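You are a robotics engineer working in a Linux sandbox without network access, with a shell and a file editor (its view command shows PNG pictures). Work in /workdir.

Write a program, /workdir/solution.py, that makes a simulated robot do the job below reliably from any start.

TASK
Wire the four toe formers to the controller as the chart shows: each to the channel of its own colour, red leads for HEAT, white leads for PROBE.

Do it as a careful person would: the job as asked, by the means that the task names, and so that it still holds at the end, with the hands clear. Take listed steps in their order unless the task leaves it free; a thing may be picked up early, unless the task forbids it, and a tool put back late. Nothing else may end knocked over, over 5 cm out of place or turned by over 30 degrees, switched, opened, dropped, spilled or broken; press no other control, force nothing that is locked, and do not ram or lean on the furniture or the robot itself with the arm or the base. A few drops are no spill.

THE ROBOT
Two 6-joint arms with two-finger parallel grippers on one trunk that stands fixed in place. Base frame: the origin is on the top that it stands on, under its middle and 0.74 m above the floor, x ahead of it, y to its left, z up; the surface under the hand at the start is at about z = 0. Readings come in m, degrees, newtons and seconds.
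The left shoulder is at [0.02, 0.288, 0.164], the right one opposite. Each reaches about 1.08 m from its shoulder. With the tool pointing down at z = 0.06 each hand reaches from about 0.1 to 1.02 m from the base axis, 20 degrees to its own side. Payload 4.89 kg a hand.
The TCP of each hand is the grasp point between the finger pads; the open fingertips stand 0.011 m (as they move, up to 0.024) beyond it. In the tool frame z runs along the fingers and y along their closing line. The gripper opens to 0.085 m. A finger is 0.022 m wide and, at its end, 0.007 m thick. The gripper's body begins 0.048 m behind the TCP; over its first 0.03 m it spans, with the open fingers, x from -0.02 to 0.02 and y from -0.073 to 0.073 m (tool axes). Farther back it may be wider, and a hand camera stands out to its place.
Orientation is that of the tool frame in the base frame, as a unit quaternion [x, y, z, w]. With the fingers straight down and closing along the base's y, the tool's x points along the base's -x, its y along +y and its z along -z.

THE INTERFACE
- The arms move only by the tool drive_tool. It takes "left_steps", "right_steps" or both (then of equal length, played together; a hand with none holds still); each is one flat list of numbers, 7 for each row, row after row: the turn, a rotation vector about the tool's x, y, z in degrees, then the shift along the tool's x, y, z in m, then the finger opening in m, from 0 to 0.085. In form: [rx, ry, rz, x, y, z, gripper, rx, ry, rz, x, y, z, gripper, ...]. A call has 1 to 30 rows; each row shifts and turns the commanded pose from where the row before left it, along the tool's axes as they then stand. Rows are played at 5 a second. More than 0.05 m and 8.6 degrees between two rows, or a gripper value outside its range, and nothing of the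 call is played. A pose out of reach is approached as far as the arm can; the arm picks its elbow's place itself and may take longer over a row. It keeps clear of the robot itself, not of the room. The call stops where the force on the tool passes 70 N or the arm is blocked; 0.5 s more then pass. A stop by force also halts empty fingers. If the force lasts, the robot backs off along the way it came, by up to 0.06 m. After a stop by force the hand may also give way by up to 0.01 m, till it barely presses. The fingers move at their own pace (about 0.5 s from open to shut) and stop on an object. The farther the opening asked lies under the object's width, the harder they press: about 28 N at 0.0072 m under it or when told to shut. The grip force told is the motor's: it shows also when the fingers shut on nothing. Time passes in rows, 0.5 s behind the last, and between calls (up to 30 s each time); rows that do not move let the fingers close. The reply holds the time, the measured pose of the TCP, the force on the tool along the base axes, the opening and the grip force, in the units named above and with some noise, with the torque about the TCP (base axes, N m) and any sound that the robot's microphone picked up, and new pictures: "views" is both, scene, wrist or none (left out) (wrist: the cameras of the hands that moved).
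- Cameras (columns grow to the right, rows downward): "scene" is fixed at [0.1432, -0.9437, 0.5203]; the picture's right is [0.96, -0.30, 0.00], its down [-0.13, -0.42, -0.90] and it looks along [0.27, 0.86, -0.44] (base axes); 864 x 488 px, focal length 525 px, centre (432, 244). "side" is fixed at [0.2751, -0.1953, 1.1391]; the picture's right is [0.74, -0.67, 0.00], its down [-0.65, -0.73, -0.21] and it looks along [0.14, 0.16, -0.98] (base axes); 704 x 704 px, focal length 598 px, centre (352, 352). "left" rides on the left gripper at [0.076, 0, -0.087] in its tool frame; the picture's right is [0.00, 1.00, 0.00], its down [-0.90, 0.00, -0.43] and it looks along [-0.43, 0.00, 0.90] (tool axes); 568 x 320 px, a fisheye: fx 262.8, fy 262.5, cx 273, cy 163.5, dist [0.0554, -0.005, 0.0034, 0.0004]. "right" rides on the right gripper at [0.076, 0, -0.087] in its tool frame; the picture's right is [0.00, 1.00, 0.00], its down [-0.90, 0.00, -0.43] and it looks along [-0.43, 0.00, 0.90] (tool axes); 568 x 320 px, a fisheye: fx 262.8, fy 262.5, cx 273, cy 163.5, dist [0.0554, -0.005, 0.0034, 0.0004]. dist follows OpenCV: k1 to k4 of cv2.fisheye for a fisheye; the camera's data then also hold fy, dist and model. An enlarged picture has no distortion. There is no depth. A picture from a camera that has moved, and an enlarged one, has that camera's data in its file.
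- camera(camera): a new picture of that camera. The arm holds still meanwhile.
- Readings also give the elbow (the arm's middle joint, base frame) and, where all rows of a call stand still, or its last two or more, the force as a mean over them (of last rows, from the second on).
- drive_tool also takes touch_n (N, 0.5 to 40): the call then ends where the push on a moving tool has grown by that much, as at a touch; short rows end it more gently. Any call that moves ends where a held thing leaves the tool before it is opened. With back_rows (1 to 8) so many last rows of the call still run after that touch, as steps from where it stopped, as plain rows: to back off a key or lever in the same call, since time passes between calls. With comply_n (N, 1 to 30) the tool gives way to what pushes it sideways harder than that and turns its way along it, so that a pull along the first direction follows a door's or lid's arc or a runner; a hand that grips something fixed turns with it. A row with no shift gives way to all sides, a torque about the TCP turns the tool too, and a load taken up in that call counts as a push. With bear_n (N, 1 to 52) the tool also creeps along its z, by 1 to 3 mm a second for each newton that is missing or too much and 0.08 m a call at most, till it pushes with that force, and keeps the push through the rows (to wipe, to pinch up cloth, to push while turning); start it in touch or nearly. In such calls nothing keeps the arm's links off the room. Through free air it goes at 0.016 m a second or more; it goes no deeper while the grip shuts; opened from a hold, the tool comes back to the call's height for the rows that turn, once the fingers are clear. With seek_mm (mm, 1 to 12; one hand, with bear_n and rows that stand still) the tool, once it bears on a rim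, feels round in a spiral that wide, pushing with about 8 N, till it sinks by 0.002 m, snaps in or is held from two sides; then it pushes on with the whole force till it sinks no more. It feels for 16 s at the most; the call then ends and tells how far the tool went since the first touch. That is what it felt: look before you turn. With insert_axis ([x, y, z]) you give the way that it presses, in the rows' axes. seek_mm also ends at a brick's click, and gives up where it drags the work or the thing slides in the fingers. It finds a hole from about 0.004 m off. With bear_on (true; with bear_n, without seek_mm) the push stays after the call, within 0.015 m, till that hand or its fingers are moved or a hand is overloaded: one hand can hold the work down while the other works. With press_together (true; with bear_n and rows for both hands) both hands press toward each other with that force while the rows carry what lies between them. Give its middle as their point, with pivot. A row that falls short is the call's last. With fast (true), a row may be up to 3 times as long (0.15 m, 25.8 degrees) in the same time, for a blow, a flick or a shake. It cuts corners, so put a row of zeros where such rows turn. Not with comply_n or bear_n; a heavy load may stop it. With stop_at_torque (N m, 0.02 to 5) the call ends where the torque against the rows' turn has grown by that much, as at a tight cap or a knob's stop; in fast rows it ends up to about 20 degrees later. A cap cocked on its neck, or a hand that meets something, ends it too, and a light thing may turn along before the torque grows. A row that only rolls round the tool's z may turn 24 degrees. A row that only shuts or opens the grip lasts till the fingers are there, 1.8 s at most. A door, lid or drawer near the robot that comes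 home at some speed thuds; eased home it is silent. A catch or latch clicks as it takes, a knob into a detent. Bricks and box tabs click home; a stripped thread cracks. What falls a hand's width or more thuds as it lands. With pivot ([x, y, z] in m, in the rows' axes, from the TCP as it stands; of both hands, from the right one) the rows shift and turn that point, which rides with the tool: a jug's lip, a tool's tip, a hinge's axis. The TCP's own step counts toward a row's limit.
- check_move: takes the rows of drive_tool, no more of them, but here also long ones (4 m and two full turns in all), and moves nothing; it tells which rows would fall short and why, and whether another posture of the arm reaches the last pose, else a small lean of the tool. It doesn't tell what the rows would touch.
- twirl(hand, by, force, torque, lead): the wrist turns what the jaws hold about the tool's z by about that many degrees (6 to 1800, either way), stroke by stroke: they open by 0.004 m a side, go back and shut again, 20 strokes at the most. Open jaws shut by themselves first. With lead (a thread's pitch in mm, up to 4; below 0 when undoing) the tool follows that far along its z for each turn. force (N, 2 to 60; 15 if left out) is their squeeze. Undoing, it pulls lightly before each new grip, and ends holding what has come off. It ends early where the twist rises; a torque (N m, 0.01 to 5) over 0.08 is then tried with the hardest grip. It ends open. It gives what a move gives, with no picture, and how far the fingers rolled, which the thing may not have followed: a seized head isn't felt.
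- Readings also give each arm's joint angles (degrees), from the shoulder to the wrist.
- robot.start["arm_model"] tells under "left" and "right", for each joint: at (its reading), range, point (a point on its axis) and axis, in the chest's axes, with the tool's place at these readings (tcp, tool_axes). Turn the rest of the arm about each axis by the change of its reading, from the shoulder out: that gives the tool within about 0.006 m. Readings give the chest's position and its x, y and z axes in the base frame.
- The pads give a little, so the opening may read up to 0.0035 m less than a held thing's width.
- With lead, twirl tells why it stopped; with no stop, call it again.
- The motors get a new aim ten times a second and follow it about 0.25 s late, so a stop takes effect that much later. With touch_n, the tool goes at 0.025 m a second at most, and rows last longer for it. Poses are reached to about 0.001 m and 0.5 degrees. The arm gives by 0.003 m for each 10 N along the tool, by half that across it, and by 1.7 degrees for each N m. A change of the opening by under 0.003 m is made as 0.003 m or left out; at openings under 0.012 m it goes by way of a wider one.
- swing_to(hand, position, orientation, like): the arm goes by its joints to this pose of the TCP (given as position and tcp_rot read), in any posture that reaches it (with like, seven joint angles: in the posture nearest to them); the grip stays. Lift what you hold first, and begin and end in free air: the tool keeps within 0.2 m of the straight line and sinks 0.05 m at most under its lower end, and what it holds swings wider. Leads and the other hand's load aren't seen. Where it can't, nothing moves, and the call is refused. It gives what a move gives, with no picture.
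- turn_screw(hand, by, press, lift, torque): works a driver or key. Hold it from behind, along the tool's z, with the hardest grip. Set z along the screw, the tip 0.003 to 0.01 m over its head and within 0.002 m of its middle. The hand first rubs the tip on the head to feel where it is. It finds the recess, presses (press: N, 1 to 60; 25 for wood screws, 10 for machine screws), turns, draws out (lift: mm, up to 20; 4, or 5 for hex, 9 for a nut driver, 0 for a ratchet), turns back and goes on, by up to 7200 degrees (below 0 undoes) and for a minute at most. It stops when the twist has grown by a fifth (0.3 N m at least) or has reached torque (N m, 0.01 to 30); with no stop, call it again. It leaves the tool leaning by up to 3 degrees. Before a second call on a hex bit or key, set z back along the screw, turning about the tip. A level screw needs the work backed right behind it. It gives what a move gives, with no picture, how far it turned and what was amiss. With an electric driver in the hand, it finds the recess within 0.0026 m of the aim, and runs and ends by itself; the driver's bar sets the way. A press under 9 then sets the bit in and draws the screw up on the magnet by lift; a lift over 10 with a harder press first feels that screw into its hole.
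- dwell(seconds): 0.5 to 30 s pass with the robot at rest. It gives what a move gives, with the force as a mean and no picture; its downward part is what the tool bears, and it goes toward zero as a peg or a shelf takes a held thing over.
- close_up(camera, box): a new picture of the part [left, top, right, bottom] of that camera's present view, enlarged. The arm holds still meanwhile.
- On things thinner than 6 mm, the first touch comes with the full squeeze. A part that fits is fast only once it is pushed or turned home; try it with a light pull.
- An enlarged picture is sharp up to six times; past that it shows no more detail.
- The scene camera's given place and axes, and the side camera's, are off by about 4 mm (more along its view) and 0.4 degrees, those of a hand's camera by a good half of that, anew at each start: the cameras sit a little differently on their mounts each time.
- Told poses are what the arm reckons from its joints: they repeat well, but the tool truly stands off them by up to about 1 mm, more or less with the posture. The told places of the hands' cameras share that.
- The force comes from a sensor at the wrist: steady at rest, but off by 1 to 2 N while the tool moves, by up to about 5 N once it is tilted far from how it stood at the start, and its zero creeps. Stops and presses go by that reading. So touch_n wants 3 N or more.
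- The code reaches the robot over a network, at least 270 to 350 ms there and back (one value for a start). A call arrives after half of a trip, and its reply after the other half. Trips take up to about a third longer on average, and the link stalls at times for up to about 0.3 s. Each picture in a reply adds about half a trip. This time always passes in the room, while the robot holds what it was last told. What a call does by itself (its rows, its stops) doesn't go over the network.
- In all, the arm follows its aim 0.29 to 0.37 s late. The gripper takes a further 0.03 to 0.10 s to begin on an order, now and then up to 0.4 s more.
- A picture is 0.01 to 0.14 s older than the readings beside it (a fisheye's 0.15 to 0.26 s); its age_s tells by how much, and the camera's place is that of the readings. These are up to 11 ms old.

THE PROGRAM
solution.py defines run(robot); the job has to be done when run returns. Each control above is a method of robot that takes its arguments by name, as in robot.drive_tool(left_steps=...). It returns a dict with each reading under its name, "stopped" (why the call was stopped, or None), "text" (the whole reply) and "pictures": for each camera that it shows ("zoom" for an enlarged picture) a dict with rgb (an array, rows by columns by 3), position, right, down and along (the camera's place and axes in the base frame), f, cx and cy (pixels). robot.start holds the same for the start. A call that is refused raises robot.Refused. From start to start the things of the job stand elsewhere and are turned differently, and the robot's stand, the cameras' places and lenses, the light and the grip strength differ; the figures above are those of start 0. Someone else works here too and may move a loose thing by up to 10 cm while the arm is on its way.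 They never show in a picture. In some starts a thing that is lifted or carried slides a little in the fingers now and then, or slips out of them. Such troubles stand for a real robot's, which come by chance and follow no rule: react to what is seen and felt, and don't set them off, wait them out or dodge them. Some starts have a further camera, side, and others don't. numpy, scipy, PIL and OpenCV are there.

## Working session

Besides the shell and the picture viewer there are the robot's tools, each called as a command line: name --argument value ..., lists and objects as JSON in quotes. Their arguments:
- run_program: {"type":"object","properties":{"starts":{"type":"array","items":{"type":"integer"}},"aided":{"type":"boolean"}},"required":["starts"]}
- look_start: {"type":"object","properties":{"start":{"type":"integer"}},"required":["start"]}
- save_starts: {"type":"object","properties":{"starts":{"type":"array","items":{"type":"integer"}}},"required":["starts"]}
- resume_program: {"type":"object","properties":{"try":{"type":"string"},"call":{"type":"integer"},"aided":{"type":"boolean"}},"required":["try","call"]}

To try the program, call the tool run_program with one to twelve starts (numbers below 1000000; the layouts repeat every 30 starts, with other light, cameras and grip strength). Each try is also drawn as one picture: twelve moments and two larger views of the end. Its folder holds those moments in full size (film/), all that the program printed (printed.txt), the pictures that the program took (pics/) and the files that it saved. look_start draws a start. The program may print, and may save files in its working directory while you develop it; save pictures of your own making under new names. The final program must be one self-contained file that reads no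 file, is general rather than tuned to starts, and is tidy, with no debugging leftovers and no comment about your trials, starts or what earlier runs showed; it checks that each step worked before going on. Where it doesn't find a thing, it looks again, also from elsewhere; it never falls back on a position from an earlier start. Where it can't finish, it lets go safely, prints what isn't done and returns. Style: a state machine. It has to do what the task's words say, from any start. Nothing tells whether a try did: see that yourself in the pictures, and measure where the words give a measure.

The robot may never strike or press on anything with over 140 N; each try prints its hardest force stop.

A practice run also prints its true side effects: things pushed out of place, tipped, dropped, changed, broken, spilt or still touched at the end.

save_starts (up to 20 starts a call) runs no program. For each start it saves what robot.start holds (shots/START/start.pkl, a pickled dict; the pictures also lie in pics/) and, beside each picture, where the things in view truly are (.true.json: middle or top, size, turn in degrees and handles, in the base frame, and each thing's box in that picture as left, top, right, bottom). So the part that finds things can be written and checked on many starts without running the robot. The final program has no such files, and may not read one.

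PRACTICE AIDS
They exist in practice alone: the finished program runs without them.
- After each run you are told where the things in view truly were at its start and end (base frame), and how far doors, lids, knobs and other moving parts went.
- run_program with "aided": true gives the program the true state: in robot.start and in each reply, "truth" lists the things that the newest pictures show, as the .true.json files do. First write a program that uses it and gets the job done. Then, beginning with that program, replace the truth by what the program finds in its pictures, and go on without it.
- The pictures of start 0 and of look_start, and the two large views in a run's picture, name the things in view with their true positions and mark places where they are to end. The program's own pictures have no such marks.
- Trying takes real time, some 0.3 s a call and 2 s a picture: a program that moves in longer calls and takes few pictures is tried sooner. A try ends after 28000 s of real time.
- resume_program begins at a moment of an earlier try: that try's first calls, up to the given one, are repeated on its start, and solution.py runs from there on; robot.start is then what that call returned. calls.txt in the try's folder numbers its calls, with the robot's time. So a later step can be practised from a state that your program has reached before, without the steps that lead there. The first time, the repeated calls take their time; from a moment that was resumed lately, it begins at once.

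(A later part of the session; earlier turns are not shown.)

run_program --starts '[1,4,6,7,8,10,11,12,13,14,15,16]'

```text
start 1: the program ran to its end; ended at 551 s after 287 calls; force stops 0; side effects: none; picture: runs/014_start1/film.png
truly, at the start (base frame, m): red heater lead middle [0.361, 0.453, 0.003]; red heater plug middle [0.461, 0.418, 0.007], turned -123.0 degrees; red heater plug middle [0.435, 0.377, 0.007], turned -123.0 degrees; white probe lead middle [0.229, -0.25, 0.003]; white probe plug middle [0.331, -0.212, 0.007], turned -83.0 degrees; white probe plug middle [0.337, -0.26, 0.007], turned -83.0 degrees; red heater lead middle [0.304, 0.162, 0.003]; red heater plug middle [0.408, 0.183, 0.007], turned -92.0 degrees; red heater plug middle [0.406, 0.135, 0.007], turned -92.0 degrees; white probe lead middle [0.292, -0.055, 0.003]; white probe plug middle [0.396, -0.025, 0.007], turned -87.0 degrees; white probe plug middle [0.399, -0.073, 0.007], turned -87.0 degrees; red heater lead middle [0.298, -0.399, 0.003]; red heater plug middle [0.387, -0.341, 0.007], turned -70.0 degrees; red heater plug middle [0.403, -0.387, 0.007], turned -70.0 degrees; white probe lead middle [0.305, 0.254, 0.003]
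truly, at the end (base frame, m): red heater lead middle [0.38, 0.195, 0.03]; red heater plug middle [0.456, 0.33, 0.034], turned -90.0 degrees; red heater plug middle [0.456, 0.066, 0.034], turned -90.0 degrees; white probe lead middle [0.382, -0.157, 0.027]; white probe plug middle [0.458, -0.026, 0.034], turned -90.0 degrees; white probe plug middle [0.458, -0.29, 0.034], turned -90.0 degrees; red heater lead middle [0.378, 0.189, 0.024]; red heater plug middle [0.456, 0.23, 0.034], turned -90.0 degrees; red heater plug middle [0.456, 0.128, 0.034], turned -91.0 degrees; white probe lead middle [0.355, -0.132, 0.017]; white probe plug middle [0.458, -0.088, 0.034], turned -90.0 degrees; white probe plug middle [0.458, -0.19, 0.034], turned -90.0 degrees; red heater lead middle [0.381, -0.127, 0.025]; red heater plug middle [0.456, 0.004, 0.034], turned -90.0 degrees; red heater plug middle [0.456, -0.26, 0.034], turned -91.0 degrees; white probe lead middle [0.383, 0.17, 0.035]

start 4: the program ran to its end; ended at 1018 s after 483 calls; force stops 1, the hardest at 82 N; side effects: none; picture: runs/014_start4/film.png
truly, at the start (base frame, m): red heater lead middle [0.42, 0.439, 0.003]; red heater plug middle [0.526, 0.433, 0.007], turned -107.0 degrees; red heater plug middle [0.512, 0.387, 0.007], turned -107.0 degrees; white probe lead middle [0.244, -0.268, 0.003]; white probe plug middle [0.341, -0.213, 0.007], turned -73.0 degrees; white probe plug middle [0.348, -0.26, 0.008], turned -69.0 degrees; red heater lead middle [0.291, 0.197, 0.003]; red heater plug middle [0.4, 0.205, 0.007], turned -107.0 degrees; red heater plug middle [0.386, 0.159, 0.007], turned -107.0 degrees; white probe lead middle [0.297, -0.014, 0.003]; white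 probe plug middle [0.404, 0.006, 0.007], turned -92.0 degrees; white probe plug middle [0.402, -0.042, 0.007], turned -92.0 degrees; red heater lead middle [0.295, -0.328, 0.004]; red heater plug middle [0.396, -0.359, 0.007], turned -120.0 degrees; red heater plug middle [0.373, -0.401, 0.007], turned -123.0 degrees; white probe lead middle [0.221, 0.252, 0.003]
truly, at the end (base frame, m): red heater lead middle [0.381, 0.197, 0.027]; red heater plug middle [0.456, 0.33, 0.034], turned -90.0 degrees; red heater plug middle [0.456, 0.066, 0.034], turned -90.0 degrees; white probe lead middle [0.352, -0.201, 0.013]; white probe plug middle [0.348, -0.07, 0.007], turned -10.0 degrees; white probe plug middle [0.423, -0.271, 0.041], turned -101.0 degrees; red heater lead middle [0.356, 0.169, 0.017]; red heater plug middle [0.456, 0.23, 0.034], turned -90.0 degrees; red heater plug middle [0.456, 0.128, 0.034], turned -91.0 degrees; white probe lead middle [0.426, -0.2, 0.048]; white probe plug middle [0.454, -0.088, 0.034], turned -89.0 degrees; white probe plug middle [0.457, -0.191, 0.034], turned -88.0 degrees; red heater lead middle [0.395, -0.163, 0.028]; red heater plug middle [0.455, -0.059, 0.034], turned -86.0 degrees; red heater plug middle [0.455, -0.16, 0.034], turned -89.0 degrees; white probe lead middle [0.382, 0.168, 0.026]

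start 6: the program ran to its end; ended at 804 s after 580 calls; force stops 1, the hardest at 92 N; side effects: none; picture: runs/014_start6/film.png
truly, at the start (base frame, m): red heater lead middle [0.311, 0.308, 0.003]; red heater plug middle [0.416, 0.293, 0.007], turned -111.0 degrees; red heater plug middle [0.399, 0.248, 0.007], turned -111.0 degrees; white probe lead middle [0.218, -0.281, 0.003]; white probe plug middle [0.323, -0.308, 0.007], turned -118.0 degrees; white probe plug middle [0.3, -0.351, 0.007], turned -118.0 degrees; red heater lead middle [0.225, 0.009, 0.003]; red heater plug middle [0.312, 0.07, 0.007], turned -68.0 degrees; red heater plug middle [0.33, 0.025, 0.007], turned -68.0 degrees; white probe lead middle [0.286, -0.13, 0.003]; white probe plug middle [0.39, -0.101, 0.007], turned -87.0 degrees; white probe plug middle [0.392, -0.149, 0.007], turned -88.0 degrees; red heater lead middle [0.362, -0.423, 0.003]; red heater plug middle [0.465, -0.45, 0.007], turned -118.0 degrees; red heater plug middle [0.443, -0.492, 0.007], turned -118.0 degrees; white probe lead middle [0.309, 0.141, 0.003]
truly, at the end (base frame, m): red heater lead middle [0.382, 0.099, 0.019]; red heater plug middle [0.455, 0.23, 0.035], turned -90.0 degrees; red heater plug middle [0.456, -0.034, 0.034], turned -91.0 degrees; white probe lead middle [0.355, -0.238, 0.018]; white probe plug middle [0.458, -0.188, 0.034], turned -89.0 degrees; white probe plug middle [0.458, -0.29, 0.034], turned -90.0 degrees; red heater lead middle [0.355, 0.082, 0.018]; red heater plug middle [0.455, 0.131, 0.034], turned -91.0 degrees; red heater plug middle [0.455, 0.029, 0.034], turned -92.0 degrees; white probe lead middle [0.202, -0.495, 0.006]; white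 probe plug middle [0.234, -0.384, 0.007], turned -13.0 degrees; white probe plug middle [0.172, -0.41, 0.007], turned 27.0 degrees; red heater lead middle [0.355, -0.208, 0.019]; red heater plug middle [0.456, -0.158, 0.034], turned -90.0 degrees; red heater plug middle [0.456, -0.26, 0.035], turned -90.0 degrees; white probe lead middle [0.384, 0.068, 0.017]

start 7: the program ran to its end; ended at 864 s after 446 calls; force stops 0; side effects: none; picture: runs/014_start7/film.png
truly, at the start (base frame, m): red heater lead middle [0.399, 0.319, 0.003]; red heater plug middle [0.499, 0.355, 0.007], turned -84.0 degrees; red heater plug middle [0.504, 0.307, 0.007], turned -84.0 degrees; white probe lead middle [0.291, -0.275, 0.003]; white probe plug middle [0.396, -0.303, 0.007], turned -118.0 degrees; white probe plug middle [0.373, -0.346, 0.007], turned -118.0 degrees; red heater lead middle [0.28, 0.09, 0.004]; red heater plug middle [0.383, 0.1, 0.008], turned -101.0 degrees; red heater plug middle [0.382, 0.051, 0.007], turned -100.0 degrees; white probe lead middle [0.247, -0.088, 0.003]; white probe plug middle [0.355, -0.101, 0.007], turned -110.0 degrees; white probe plug middle [0.338, -0.147, 0.007], turned -110.0 degrees; red heater lead middle [0.322, -0.428, 0.003]; red heater plug middle [0.424, -0.398, 0.007], turned -87.0 degrees; red heater plug middle [0.427, -0.446, 0.007], turned -87.0 degrees; white probe lead middle [0.313, 0.161, 0.004]
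truly, at the end (base frame, m): red heater lead middle [0.381, 0.098, 0.027]; red heater plug middle [0.456, 0.23, 0.034], turned -90.0 degrees; red heater plug middle [0.455, -0.034, 0.035], turned -91.0 degrees; white probe lead middle [0.383, -0.258, 0.021]; white probe plug middle [0.458, -0.126, 0.034], turned -90.0 degrees; white probe plug middle [0.458, -0.39, 0.034], turned -90.0 degrees; red heater lead middle [0.366, 0.045, 0.022]; red heater plug middle [0.455, 0.13, 0.035], turned -90.0 degrees; red heater plug middle [0.454, 0.028, 0.034], turned -89.0 degrees; white probe lead middle [0.354, -0.24, 0.021]; white probe plug middle [0.458, -0.188, 0.034], turned -90.0 degrees; white probe plug middle [0.458, -0.29, 0.034], turned -90.0 degrees; red heater lead middle [0.357, -0.199, 0.015]; red heater plug middle [0.456, -0.158, 0.034], turned -90.0 degrees; red heater plug middle [0.456, -0.26, 0.034], turned -90.0 degrees; white probe lead middle [0.382, 0.068, 0.023]

start 8: the program ran to its end; ended at 666 s after 331 calls; force stops 0; side effects: none; picture: runs/014_start8/film.png
truly, at the start (base frame, m): red heater lead middle [0.318, 0.375, 0.003]; red heater plug middle [0.415, 0.421, 0.007], turned -78.0 degrees; red heater plug middle [0.425, 0.374, 0.007], turned -78.0 degrees; white probe lead middle [0.235, -0.213, 0.003]; white probe plug middle [0.343, -0.217, 0.007], turned -105.0 degrees; white probe plug middle [0.33, -0.263, 0.007], turned -105.0 degrees; red heater lead middle [0.254, 0.18, 0.003]; red heater plug middle [0.359, 0.198, 0.007], turned -93.0 degrees; red heater plug middle [0.356, 0.15, 0.007], turned -93.0 degrees; white probe lead middle [0.25, -0.048, 0.003]; white probe plug middle [0.355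, -0.022, 0.007], turned -89.0 degrees; white probe plug middle [0.356, -0.07, 0.007], turned -89.0 degrees; red heater lead middle [0.308, -0.388, 0.003]; red heater plug middle [0.381, -0.311, 0.007], turned -57.0 degrees; red heater plug middle [0.408, -0.351, 0.007], turned -57.0 degrees; white probe lead middle [0.206, 0.25, 0.003]
truly, at the end (base frame, m): red heater lead middle [0.381, 0.198, 0.026]; red heater plug middle [0.456, 0.33, 0.034], turned -90.0 degrees; red heater plug middle [0.456, 0.066, 0.034], turned -90.0 degrees; white probe lead middle [0.357, -0.154, 0.017]; white probe plug middle [0.458, -0.088, 0.034], turned -89.0 degrees; white probe plug middle [0.458, -0.19, 0.034], turned -89.0 degrees; red heater lead middle [0.356, 0.167, 0.017]; red heater plug middle [0.456, 0.23, 0.034], turned -90.0 degrees; red heater plug middle [0.456, 0.128, 0.034], turned -91.0 degrees; white probe lead middle [0.383, -0.157, 0.019]; white probe plug middle [0.458, -0.026, 0.034], turned -90.0 degrees; white probe plug middle [0.458, -0.29, 0.034], turned -90.0 degrees; red heater lead middle [0.354, -0.109, 0.019]; red heater plug middle [0.456, -0.058, 0.034], turned -90.0 degrees; red heater plug middle [0.456, -0.16, 0.034], turned -90.0 degrees; white probe lead middle [0.355, 0.155, 0.018]

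start 10: the program ran to its end; ended at 959 s after 489 calls; force stops 0; side effects: none; picture: runs/014_start10/film.png
truly, at the start (base frame, m): red heater lead middle [0.359, 0.348, 0.003]; red heater plug middle [0.465, 0.356, 0.007], turned -99.0 degrees; red heater plug middle [0.458, 0.309, 0.007], turned -99.0 degrees; white probe lead middle [0.202, -0.301, 0.003]; white probe plug middle [0.309, -0.28, 0.007], turned -92.0 degrees; white probe plug middle [0.307, -0.328, 0.007], turned -92.0 degrees; red heater lead middle [0.245, 0.106, 0.003]; red heater plug middle [0.351, 0.109, 0.007], turned -101.0 degrees; red heater plug middle [0.342, 0.062, 0.007], turned -102.0 degrees; white probe lead middle [0.311, -0.166, 0.004]; white probe plug middle [0.404, -0.116, 0.007], turned -76.0 degrees; white probe plug middle [0.422, -0.161, 0.007], turned -81.0 degrees; red heater lead middle [0.238, -0.397, 0.003]; red heater plug middle [0.342, -0.416, 0.007], turned -113.0 degrees; red heater plug middle [0.323, -0.46, 0.007], turned -113.0 degrees; white probe lead middle [0.274, 0.217, 0.003]
truly, at the end (base frame, m): red heater lead middle [0.381, 0.098, 0.027]; red heater plug middle [0.456, 0.23, 0.034], turned -90.0 degrees; red heater plug middle [0.456, -0.034, 0.034], turned -90.0 degrees; white probe lead middle [0.355, -0.243, 0.019]; white probe plug middle [0.458, -0.188, 0.034], turned -90.0 degrees; white probe plug middle [0.458, -0.29, 0.034], turned -90.0 degrees; red heater lead middle [0.355, 0.08, 0.015]; red heater plug middle [0.456, 0.131, 0.034], turned -91.0 degrees; red heater plug middle [0.456, 0.029, 0.034], turned -92.0 degrees; white probe lead middle [0.382, -0.256, 0.019]; white probe plug middle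 [0.458, -0.126, 0.034], turned -89.0 degrees; white probe plug middle [0.458, -0.39, 0.034], turned -91.0 degrees; red heater lead middle [0.38, -0.228, 0.023]; red heater plug middle [0.456, -0.096, 0.034], turned -90.0 degrees; red heater plug middle [0.453, -0.359, 0.034], turned -92.0 degrees; white probe lead middle [0.382, 0.069, 0.023]

start 11: the program ran to its end; ended at 759 s after 376 calls; force stops 1, the hardest at 87 N; side effects: none; picture: runs/014_start11/film.png
truly, at the start (base frame, m): red heater lead middle [0.17, 0.281, 0.003]; red heater plug middle [0.276, 0.271, 0.007], turned -109.0 degrees; red heater plug middle [0.261, 0.225, 0.007], turned -109.0 degrees; white probe lead middle [0.241, -0.291, 0.003]; white probe plug middle [0.349, -0.298, 0.007], turned -106.0 degrees; white probe plug middle [0.336, -0.344, 0.007], turned -106.0 degrees; red heater lead middle [0.311, 0.058, 0.003]; red heater plug middle [0.416, 0.079, 0.007], turned -92.0 degrees; red heater plug middle [0.414, 0.031, 0.007], turned -92.0 degrees; white probe lead middle [0.262, -0.145, 0.003]; white probe plug middle [0.367, -0.121, 0.007], turned -90.0 degrees; white probe plug middle [0.367, -0.169, 0.007], turned -90.0 degrees; red heater lead middle [0.313, -0.455, 0.003]; red heater plug middle [0.419, -0.445, 0.007], turned -98.0 degrees; red heater plug middle [0.413, -0.492, 0.007], turned -98.0 degrees; white probe lead middle [0.277, 0.138, 0.003]
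truly, at the end (base frame, m): red heater lead middle [0.355, 0.078, 0.019]; red heater plug middle [0.456, 0.13, 0.034], turned -90.0 degrees; red heater plug middle [0.456, 0.028, 0.034], turned -90.0 degrees; white probe lead middle [0.358, -0.256, 0.022]; white probe plug middle [0.458, -0.188, 0.034], turned -90.0 degrees; white probe plug middle [0.458, -0.29, 0.034], turned -90.0 degrees; red heater lead middle [0.383, 0.101, 0.02]; red heater plug middle [0.456, 0.23, 0.034], turned -91.0 degrees; red heater plug middle [0.456, -0.033, 0.034], turned -92.0 degrees; white probe lead middle [0.384, -0.254, 0.021]; white probe plug middle [0.458, -0.126, 0.034], turned -90.0 degrees; white probe plug middle [0.458, -0.39, 0.034], turned -90.0 degrees; red heater lead middle [0.384, -0.232, 0.03]; red heater plug middle [0.456, -0.096, 0.034], turned -90.0 degrees; red heater plug middle [0.456, -0.36, 0.034], turned -91.0 degrees; white probe lead middle [0.36, 0.07, 0.015]

start 12: the program ran to its end; ended at 961 s after 482 calls; force stops 1, the hardest at 198 N; side effects: none; picture: runs/014_start12/film.png
truly, at the start (base frame, m): red heater lead middle [0.422, 0.282, 0.003]; red heater plug middle [0.496, 0.358, 0.007], turned -57.0 degrees; red heater plug middle [0.522, 0.318, 0.007], turned -57.0 degrees; white probe lead middle [0.293, -0.328, 0.003]; white probe plug middle [0.399, -0.297, 0.007], turned -87.0 degrees; white probe plug middle [0.399, -0.345, 0.007], turned -87.0 degrees; red heater lead middle [0.232, 0.087, 0.003]; red heater plug middle [0.339, 0.091, 0.007], turned -101.0 degrees; red heater plug middle [0.33, 0.044, 0.007], turned -101.0 degrees; white probe lead middle [0.316, -0.163, 0.003]; white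 probe plug middle [0.408, -0.106, 0.007], turned -71.0 degrees; white probe plug middle [0.424, -0.152, 0.007], turned -72.0 degrees; red heater lead middle [0.258, -0.481, 0.003]; red heater plug middle [0.342, -0.416, 0.007], turned -66.0 degrees; red heater plug middle [0.362, -0.459, 0.007], turned -66.0 degrees; white probe lead middle [0.232, 0.231, 0.003]
truly, at the end (base frame, m): red heater lead middle [0.345, 0.002, 0.018]; red heater plug middle [0.456, -0.034, 0.034], turned -90.0 degrees; red heater plug middle [0.363, 0.115, 0.012], turned -27.0 degrees; white probe lead middle [0.403, -0.292, 0.056]; white probe plug middle [0.457, -0.188, 0.034], turned -89.0 degrees; white probe plug middle [0.458, -0.29, 0.034], turned -90.0 degrees; red heater lead middle [0.359, 0.065, 0.013]; red heater plug middle [0.456, 0.13, 0.034], turned -90.0 degrees; red heater plug middle [0.456, 0.028, 0.034], turned -90.0 degrees; white probe lead middle [0.383, -0.26, 0.017]; white probe plug middle [0.456, -0.126, 0.034], turned -90.0 degrees; white probe plug middle [0.457, -0.39, 0.034], turned -91.0 degrees; red heater lead middle [0.258, -0.481, 0.003]; red heater plug middle [0.342, -0.416, 0.007], turned -66.0 degrees; red heater plug middle [0.362, -0.459, 0.007], turned -66.0 degrees; white probe lead middle [0.356, 0.055, 0.016]

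start 13: the program ran to its end; ended at 869 s after 481 calls; force stops 0; side effects: none; picture: runs/014_start13/film.png
truly, at the start (base frame, m): red heater lead middle [0.258, 0.242, 0.003]; red heater plug middle [0.345, 0.303, 0.007], turned -68.0 degrees; red heater plug middle [0.363, 0.259, 0.007], turned -68.0 degrees; white probe lead middle [0.251, -0.294, 0.004]; white probe plug middle [0.358, -0.296, 0.007], turned -103.0 degrees; white probe plug middle [0.349, -0.343, 0.007], turned -108.0 degrees; red heater lead middle [0.278, 0.084, 0.004]; red heater plug middle [0.386, 0.088, 0.007], turned -97.0 degrees; red heater plug middle [0.375, 0.045, 0.007], turned -99.0 degrees; white probe lead middle [0.293, -0.141, 0.003]; white probe plug middle [0.398, -0.115, 0.007], turned -89.0 degrees; white probe plug middle [0.399, -0.163, 0.007], turned -89.0 degrees; red heater lead middle [0.374, -0.48, 0.003]; red heater plug middle [0.474, -0.443, 0.007], turned -83.0 degrees; red heater plug middle [0.48, -0.491, 0.007], turned -83.0 degrees; white probe lead middle [0.254, 0.119, 0.004]
truly, at the end (base frame, m): red heater lead middle [0.383, 0.094, 0.022]; red heater plug middle [0.456, 0.23, 0.034], turned -89.0 degrees; red heater plug middle [0.456, -0.034, 0.034], turned -91.0 degrees; white probe lead middle [0.383, -0.254, 0.021]; white probe plug middle [0.458, -0.126, 0.034], turned -89.0 degrees; white probe plug middle [0.458, -0.39, 0.034], turned -90.0 degrees; red heater lead middle [0.355, 0.074, 0.017]; red heater plug middle [0.456, 0.13, 0.034], turned -90.0 degrees; red heater plug middle [0.456, 0.028, 0.034], turned -91.0 degrees; white probe lead middle [0.364, -0.241, 0.018]; white probe plug middle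 [0.458, -0.188, 0.034], turned -91.0 degrees; white probe plug middle [0.458, -0.29, 0.034], turned -90.0 degrees; red heater lead middle [0.355, -0.502, 0.003]; red heater plug middle [0.404, -0.41, 0.007], turned -55.0 degrees; red heater plug middle [0.479, -0.491, 0.007], turned -80.0 degrees; white probe lead middle [0.381, 0.072, 0.025]

start 14: the program ran to its end; ended at 670 s after 335 calls; force stops 0; side effects: none; picture: runs/014_start14/film.png
truly, at the start (base frame, m): red heater lead middle [0.221, 0.135, 0.004]; red heater plug middle [0.323, 0.165, 0.008], turned -87.0 degrees; red heater plug middle [0.326, 0.115, 0.008], turned -87.0 degrees; white probe lead middle [0.29, -0.381, 0.003]; white probe plug middle [0.371, -0.309, 0.007], turned -61.0 degrees; white probe plug middle [0.394, -0.351, 0.007], turned -61.0 degrees; red heater lead middle [0.303, 0.127, 0.003]; red heater plug middle [0.406, 0.106, 0.007], turned -114.0 degrees; red heater plug middle [0.389, 0.061, 0.007], turned -115.0 degrees; white probe lead middle [0.295, -0.151, 0.003]; white probe plug middle [0.401, -0.127, 0.007], turned -90.0 degrees; white probe plug middle [0.401, -0.175, 0.007], turned -90.0 degrees; red heater lead middle [0.369, -0.456, 0.003]; red heater plug middle [0.474, -0.436, 0.007], turned -92.0 degrees; red heater plug middle [0.471, -0.484, 0.007], turned -92.0 degrees; white probe lead middle [0.302, 0.223, 0.003]
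truly, at the end (base frame, m): red heater lead middle [0.385, 0.1, 0.027]; red heater plug middle [0.456, 0.23, 0.034], turned -90.0 degrees; red heater plug middle [0.456, -0.033, 0.034], turned -92.0 degrees; white probe lead middle [0.383, -0.256, 0.023]; white probe plug middle [0.458, -0.126, 0.034], turned -89.0 degrees; white probe plug middle [0.458, -0.39, 0.034], turned -91.0 degrees; red heater lead middle [0.377, 0.053, 0.032]; red heater plug middle [0.456, 0.13, 0.034], turned -90.0 degrees; red heater plug middle [0.456, 0.028, 0.034], turned -91.0 degrees; white probe lead middle [0.358, -0.256, 0.015]; white probe plug middle [0.458, -0.188, 0.034], turned -89.0 degrees; white probe plug middle [0.458, -0.29, 0.034], turned -89.0 degrees; red heater lead middle [0.355, -0.208, 0.019]; red heater plug middle [0.456, -0.158, 0.034], turned -90.0 degrees; red heater plug middle [0.456, -0.26, 0.034], turned -90.0 degrees; white probe lead middle [0.38, 0.034, 0.036]

start 15: the program ran to its end; ended at 807 s after 388 calls; force stops 0; side effects: none; picture: runs/014_start15/film.png
truly, at the start (base frame, m): red heater lead middle [0.434, 0.371, 0.003]; red heater plug middle [0.54, 0.358, 0.007], turned -110.0 degrees; red heater plug middle [0.523, 0.313, 0.007], turned -110.0 degrees; white probe lead middle [0.207, -0.3, 0.003]; white probe plug middle [0.314, -0.29, 0.007], turned -98.0 degrees; white probe plug middle [0.308, -0.338, 0.007], turned -98.0 degrees; red heater lead middle [0.222, 0.056, 0.003]; red heater plug middle [0.325, 0.082, 0.007], turned -89.0 degrees; red heater plug middle [0.326, 0.034, 0.007], turned -89.0 degrees; white probe lead middle [0.236, -0.102, 0.004]; white probe plug middle [0.351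, -0.098, 0.007], turned -97.0 degrees; white probe plug middle [0.33, -0.13, 0.007], turned -90.0 degrees; red heater lead middle [0.298, -0.409, 0.003]; red heater plug middle [0.397, -0.448, 0.007], turned -125.0 degrees; red heater plug middle [0.37, -0.488, 0.007], turned -125.0 degrees; white probe lead middle [0.312, 0.079, 0.004]
truly, at the end (base frame, m): red heater lead middle [0.381, 0.093, 0.029]; red heater plug middle [0.456, 0.23, 0.034], turned -90.0 degrees; red heater plug middle [0.456, -0.034, 0.034], turned -90.0 degrees; white probe lead middle [0.382, -0.257, 0.027]; white probe plug middle [0.458, -0.126, 0.034], turned -90.0 degrees; white probe plug middle [0.458, -0.39, 0.034], turned -90.0 degrees; red heater lead middle [0.378, 0.053, 0.027]; red heater plug middle [0.456, 0.13, 0.034], turned -90.0 degrees; red heater plug middle [0.456, 0.028, 0.034], turned -90.0 degrees; white probe lead middle [0.355, -0.231, 0.018]; white probe plug middle [0.458, -0.188, 0.034], turned -90.0 degrees; white probe plug middle [0.458, -0.29, 0.034], turned -90.0 degrees; red heater lead middle [0.381, -0.224, 0.027]; red heater plug middle [0.456, -0.096, 0.034], turned -90.0 degrees; red heater plug middle [0.455, -0.359, 0.035], turned -93.0 degrees; white probe lead middle [0.354, 0.051, 0.033]

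start 16: the program ran to its end; ended at 598 s after 295 calls; force stops 0; side effects: none; picture: runs/014_start16/film.png
truly, at the start (base frame, m): red heater lead middle [0.31, 0.431, 0.003]; red heater plug middle [0.415, 0.448, 0.007], turned -94.0 degrees; red heater plug middle [0.412, 0.4, 0.007], turned -94.0 degrees; white probe lead middle [0.215, -0.203, 0.003]; white probe plug middle [0.323, -0.2, 0.007], turned -101.0 degrees; white probe plug middle [0.314, -0.247, 0.007], turned -101.0 degrees; red heater lead middle [0.261, 0.214, 0.003]; red heater plug middle [0.366, 0.198, 0.007], turned -112.0 degrees; red heater plug middle [0.348, 0.153, 0.007], turned -112.0 degrees; white probe lead middle [0.275, -0.03, 0.003]; white probe plug middle [0.383, -0.015, 0.007], turned -95.0 degrees; white probe plug middle [0.378, -0.063, 0.007], turned -95.0 degrees; red heater lead middle [0.313, -0.297, 0.003]; red heater plug middle [0.417, -0.275, 0.007], turned -92.0 degrees; red heater plug middle [0.416, -0.323, 0.007], turned -92.0 degrees; white probe lead middle [0.314, 0.346, 0.003]
truly, at the end (base frame, m): red heater lead middle [0.382, 0.195, 0.026]; red heater plug middle [0.456, 0.33, 0.034], turned -90.0 degrees; red heater plug middle [0.456, 0.066, 0.034], turned -91.0 degrees; white probe lead middle [0.383, -0.158, 0.019]; white probe plug middle [0.458, -0.026, 0.034], turned -89.0 degrees; white probe plug middle [0.458, -0.29, 0.034], turned -90.0 degrees; red heater lead middle [0.355, 0.18, 0.015]; red heater plug middle [0.456, 0.23, 0.034], turned -91.0 degrees; red heater plug middle [0.456, 0.128, 0.034], turned -91.0 degrees; white probe lead middle [0.4, -0.079, 0.036]; white probe plug middle [0.458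, -0.088, 0.034], turned -90.0 degrees; white probe plug middle [0.457, -0.189, 0.034], turned -92.0 degrees; red heater lead middle [0.401, -0.13, 0.036]; red heater plug middle [0.456, 0.004, 0.034], turned -89.0 degrees; red heater plug middle [0.456, -0.26, 0.034], turned -91.0 degrees; white probe lead middle [0.355, 0.147, 0.019]
```

```bash
cd /workdir && ls && ls dev src && wc -l src/*.py && cat dev/sum.sh dev/lg.sh
```

```text
__pycache__
dev
pics
runs
shots
solution.py
src
src_v1
start0
v
dev:
base0.py
build.sh
cal0.py
cal1.py
e_ins.py
e_ins2.py
ed.py
ex1.py
ex2.py
ex3.py
exlib.py
g1.py
g2.py
hooks.py
lg.sh
mk.sh
mont.py
offs.pkl
replay.py
sh.py
show1.py
sol.py
sum.sh
t_bench.py
t_cal2.py
t_cal3.py
t_off.py
t_ports.py
t_trail.py
t_w.py
util.py

src:
a_head.py
b_geom.py
c_calib.py
d_panel.py
e_bench.py
f_arm.py
g_job.py
   45 src/a_head.py
   80 src/b_geom.py
   35 src/c_calib.py
  115 src/d_panel.py
  258 src/e_bench.py
  196 src/f_arm.py
  517 src/g_job.py
 1246 total
#!/bin/bash
for d in $(ls -d /workdir/runs/$1_start* | sort -t t -k4 -n); do echo "== $(basename $d) $(tail -1 $d/log.txt | cut -c1-100) $(grep -c . $d/printed.txt)"; awk '/^[A-Z_]+ #/{st=$2} /^!!/{print "   ",st,$0}' $d/log.txt | cut -c1-100 | head -${2:-12}; done
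#!/bin/bash
# lg.sh RUN START from to
awk -v a=$3 -v b=$4 '{ if (match($0,/#[0-9]+/)) n=substr($0,RSTART+1,RLENGTH-1)+0; if (n>=a && n<=b) print }' /workdir/runs/$1_start$2/log.txt | sed -E 's/row [0-9]+ \((left|right) hand\): //; s/it sank and bears again.*the comm//; s/the (left|right) tool went since the first touch://' | cut -c1-170
```

```bash
cd /workdir && cat src/a_head.py src/f_arm.py
```

```text
"""Wires four toe formers to the controller channels of their own colours.

Red leads join the HEAT sockets, white leads the PROBE sockets. The hand cameras find
the sockets, the plugs and the run of each lead; a state machine then takes the plugs
one by one from the bench to their sockets. Lengths are in m, angles in degrees.
"""
import itertools
from dataclasses import dataclass
from enum import Enum, auto
from functools import cached_property

import cv2
import numpy as np
from scipy.ndimage import map_coordinates
from scipy.spatial.transform import Rotation

UP = np.array([0.0, 0.0, 1.0])
FORMERS = 4
KINDS = ("red", "white")
SOCKET_NAME = {"red": "HEAT", "white": "PROBE"}

# Plugs and leads.
BODY_LENGTH, BODY_WIDTH, PLUG_TOP, BOOT_LENGTH = 0.028, 0.014, 0.014, 0.010
PIN_LENGTH = {"red": 0.010, "white": 0.014}
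CABLE_LENGTH = 0.33
SINGLE_COST = 10.0      # of leaving a plug without a mate, in the units of Bench.trace
UNTRACED_COST = 23.0    # of pairing two plugs whose cable cannot be followed all the way

# Controller and formers.
SOCKET_HEIGHT, SOCKET_PITCH, SEAT_DEPTH = 0.035, 0.030, 0.002
HOLE_RADIUS = {"red": 0.0030, "white": 0.0020}

# Gripper: the pads' size, and how far they reach past the TCP when nearly shut.
PAD_HALF_WIDTH, PAD_THICKNESS, PAD_LENGTH, PAD_REACH = 0.011, 0.007, 0.037, 0.0236

# Handling. Heights are those of the fingertips.
WORK_TILT = 12.0        # keeps the gripper's body off the controller while a plug goes in
BENCH_HEIGHT = 0.0022   # just clear of the bench
CABLE_HEIGHT = 0.0057   # just clear of a cable that lies on it
PLUG_HEIGHT = 0.0164    # just clear of a plug that lies on it
CARRY_HEIGHT = 0.065    # a carried plug passes over those already plugged in
PUSH_FORCES = (30.0, 34.0, 34.0, 34.0)
CLOSE_EYE, SURVEY_EYE = 0.337, 0.505
MAX_SETBACKS = 12       # for one lead, before the other work goes first
MAX_TURNS = 4           # the arms work in turns, each on its own side


# ---------------------------------------------------------------- arms

@dataclass
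class Pose:
    """Where the hand is: the point between the fingertips, its heading and its tilt."""
    tip: np.ndarray
    yaw: float = 0.0
    tilt: float = 0.0

    @property
    def rotation(self):
        return tool_rotation(self.yaw, self.tilt)

    @property
    def tcp(self):
        return self.tip - self.rotation.apply([0, 0, PAD_REACH])

    def shifted(self, shift):
        return Pose(self.tip + shift, self.yaw, self.tilt)

    def at_height(self, z):
        return Pose(at_height(self.tip, z), self.yaw, self.tilt)

    def touches(self, points, opening):
        """Whether the hand would meet any of the points on its way down to this pose."""
        half = opening / 2
        sections = [(0.000, 0.005, 0.012, half + 0.008), (0.005, 0.012, 0.012, half + 0.012),     # from, to (up the
                    (0.012, 0.035, 0.014, half + 0.015), (0.035, 0.060, 0.019, half + 0.034),     # tool), half depth,
                    (0.060, 0.100, 0.022, 0.070), (0.100, 0.300, 0.045, 0.070)]                   # half width
        for lift in (0.0, 0.03, 0.06):
            x, y, z = self.rotation.inv().apply(points - self.tip - lift * UP).T
            hit = (-z > 0.09) & (x > 0) & (x < 0.115) & (np.abs(y) < 0.03)
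            for low, high, depth, width in sections:
                hit |= (low < -z) & (-z <= high) & (np.abs(x) < depth) & (np.abs(y) < width)
            if hit.any():
                return True
        return False


def clearing(height, tilt):
    """The height of the fingertips at which their lowest edge is at the given one."""
    return height + PAD_HALF_WIDTH * np.sin(np.radians(abs(tilt)))


@dataclass
class Grasp:
    """Where the fingers close. With an entry, they come down shut there and push hanging cables aside on the way."""
    pose: Pose
    opening: float
    entry: Pose = None


class Arm:
    """One arm with its gripper and hand camera. It keeps track of the commanded pose."""

    def __init__(self, robot, name):
        self.robot, self.name, self.reply = robot, name, robot.start
        self.side = 1 if name == "left" else -1
        self.position, self.rotation = self.measured()
        self.opening = 0.085
        self.lens = robot.start["pictures"][name]
        self.eye = self.rotation.inv().apply(self.lens["position"] - self.position)
        self.eye_axes = self.rotation.inv().apply([self.lens[axis] for axis in ("right", "down", "along")])
        self.eye_error = np.zeros(3)
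        self.base = np.array(robot.start["chest position"]) + robot.start["arm_model"][name]["point"][0]

    def reading(self, key):
        return np.array(self.reply[f"{self.name}_{key}"], float)

    @property
    def pose(self):
        """The commanded pose."""
        along, across = self.rotation.apply([[0, 0, 1], [0, 1, 0]])
        yaw = yaw_of(across) - 90.0
        tilt = np.degrees(np.arctan2(along @ heading_axes(yaw)[0], -along[2]))
        return Pose(self.position + PAD_REACH * along, wrap(yaw), tilt)

    def measured(self):
        return self.reading("position"), Rotation.from_quat(self.reading("tcp_rot"))

    @property
    def tip(self):
        position, rotation = self.measured()
        return position + rotation.apply([0, 0, PAD_REACH])

    @property
    def width(self):
        return float(self.reading("grip_width"))

    def rows(self, poses, stride, turn=8.0):
        """The rows that lead through the poses in straight lines."""
        rows, position, rotation = [], self.position, self.rotation
        for pose in poses:
            shift, spin = pose.tcp - position, (rotation.inv() * pose.rotation).as_rotvec()
            count = int(max(1, np.ceil(np.linalg.norm(shift) / stride), np.ceil(np.degrees(np.linalg.norm(spin)) / turn)))
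            for _ in range(count):
                rows.append([*np.degrees(spin / count), *rotation.inv().apply(shift / count), self.opening])
                rotation = rotation * Rotation.from_rotvec(spin / count)
            position = pose.tcp
        return rows

    def still(self, count):
        return [[0, 0, 0, 0, 0, 0, self.opening]] * count

    def steps(self, rows):
        return {f"{self.name}_steps": [float(value) for row in rows for value in row]}

    def drive(self, rows, **options):
        """Plays rows; tells whether they all ran."""
        for first in range(0, len(rows), 30):
            self.reply = self.robot.drive_tool(**self.steps(rows[first:first + 30]), views="none", **options)
            if self.reply["stopped"]:
                self.position, self.rotation = self.measured()
                return False
        return True

    def move(self, *poses, opening=None, stride=0.045, rest=1, **options):
        """Goes through the poses; tells whether the last one was reached."""
        if opening is not None:
            self.opening = opening
        if not self.drive(self.rows(poses, stride) + self.still(rest), **options):
            return False
        self.position, self.rotation = poses[-1].tcp, poses[-1].rotation
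        position, rotation = self.measured()
        if np.linalg.norm(position - self.position) > 0.005 or (rotation.inv() * self.rotation).magnitude() > 0.05:
            self.position, self.rotation = position, rotation
            return False
        return True

    def reaches(self, *poses):
        return "fall short" not in self.robot.check_move(**self.steps(self.rows(poses, 0.3, 60.0)))["text"]

    def grip(self, opening):
        self.opening = opening
        self.drive(self.still(2))

    def take(self, grasp):
        """Brings the fingers down to a grasp and shuts them; tells whether they got there."""
        pose, entry = grasp.pose, grasp.entry
        if entry:
            free = (self.move(entry.at_height(0.12), entry.at_height(0.042), opening=0.0, rest=0)
                    and self.move(entry, pose.at_height(entry.tip[2]), stride=0.005, rest=0, touch_n=7.0))
            self.grip(grasp.opening)
        else:
            free = self.move(pose.at_height(0.12), pose.at_height(0.024), opening=grasp.opening, rest=0)
        if free and not self.move(pose, stride=0.004, touch_n=5.0):
            self.move(self.pose.shifted(0.0005 * UP), rest=0)
        if not free or self.tip[2] > pose.tip[2] + 0.004:
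            return False
        self.grip(0.0)
        return True

    def let_go(self, opening):
        self.grip(opening)
        self.move(self.pose.shifted(0.03 * UP), stride=0.015, rest=0)

    def push(self, direction, force, search):
        """Presses along a direction and feels round for a hole; tells whether a snap was heard."""
        axis = [float(value) for value in self.rotation.inv().apply(direction)]
        self.drive(self.still(2), bear_n=force, seek_mm=search, insert_axis=axis)
        self.position, self.rotation = self.measured()
        return "snap" in self.reply["text"]

    def camera_over(self, point, height, yaw=0.0):
        """The upright pose that puts the hand camera straight above a point."""
        offset = tool_rotation(yaw).apply(self.eye - [0, 0, PAD_REACH])
        return Pose(at_height(point, height) - offset, yaw)

    def look(self, points):
        """An enlarged picture that just takes in the given points."""
        position, rotation = self.measured()
        q = (np.array(points, float) - position - rotation.apply(self.eye)) @ rotation.apply(self.eye_axes).T
        flat = q[:, :2] / q[:, 2:]
        middle, half = (flat.min(0) + flat.max(0)) / 2, np.ptp(flat, axis=0).max() / 2
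        edges = middle + [[-half, 0], [half, 0]]
        radius = np.linalg.norm(edges, axis=1, keepdims=True)
        angle = np.arctan(radius)
        bent = angle * np.polyval([*self.lens["dist"][::-1], 1.0], angle ** 2)
        pixels = edges / radius * bent * self.lens["f"] + [self.lens["cx"], self.lens["cy"]]
        height, width = self.lens["rgb"].shape[:2]
        row = int(np.clip(pixels[:, 1].mean(), 6, height - 6))
        box = [int(max(pixels[0, 0], 0)), row - 5, int(min(pixels[1, 0], width)), row + 5]
        reply = self.robot.close_up(camera=self.name, box=box)
        return Picture(reply["pictures"]["zoom"], rotation.apply(self.eye_error))

    def calibrate(self):
        """Finds where the hand camera truly sits; tells whether the fingers were made out."""
        position, rotation = self.measured()
        self.eye_error = np.zeros(3)
        picture = self.look(position + rotation.apply([[0, -0.035, 0.015], [0, 0.035, 0.015]]))
        error, contrast = camera_offset(picture, position, rotation, self.opening)
        if contrast > 0.2:
            self.eye_error = error
        return contrast > 0.2
```

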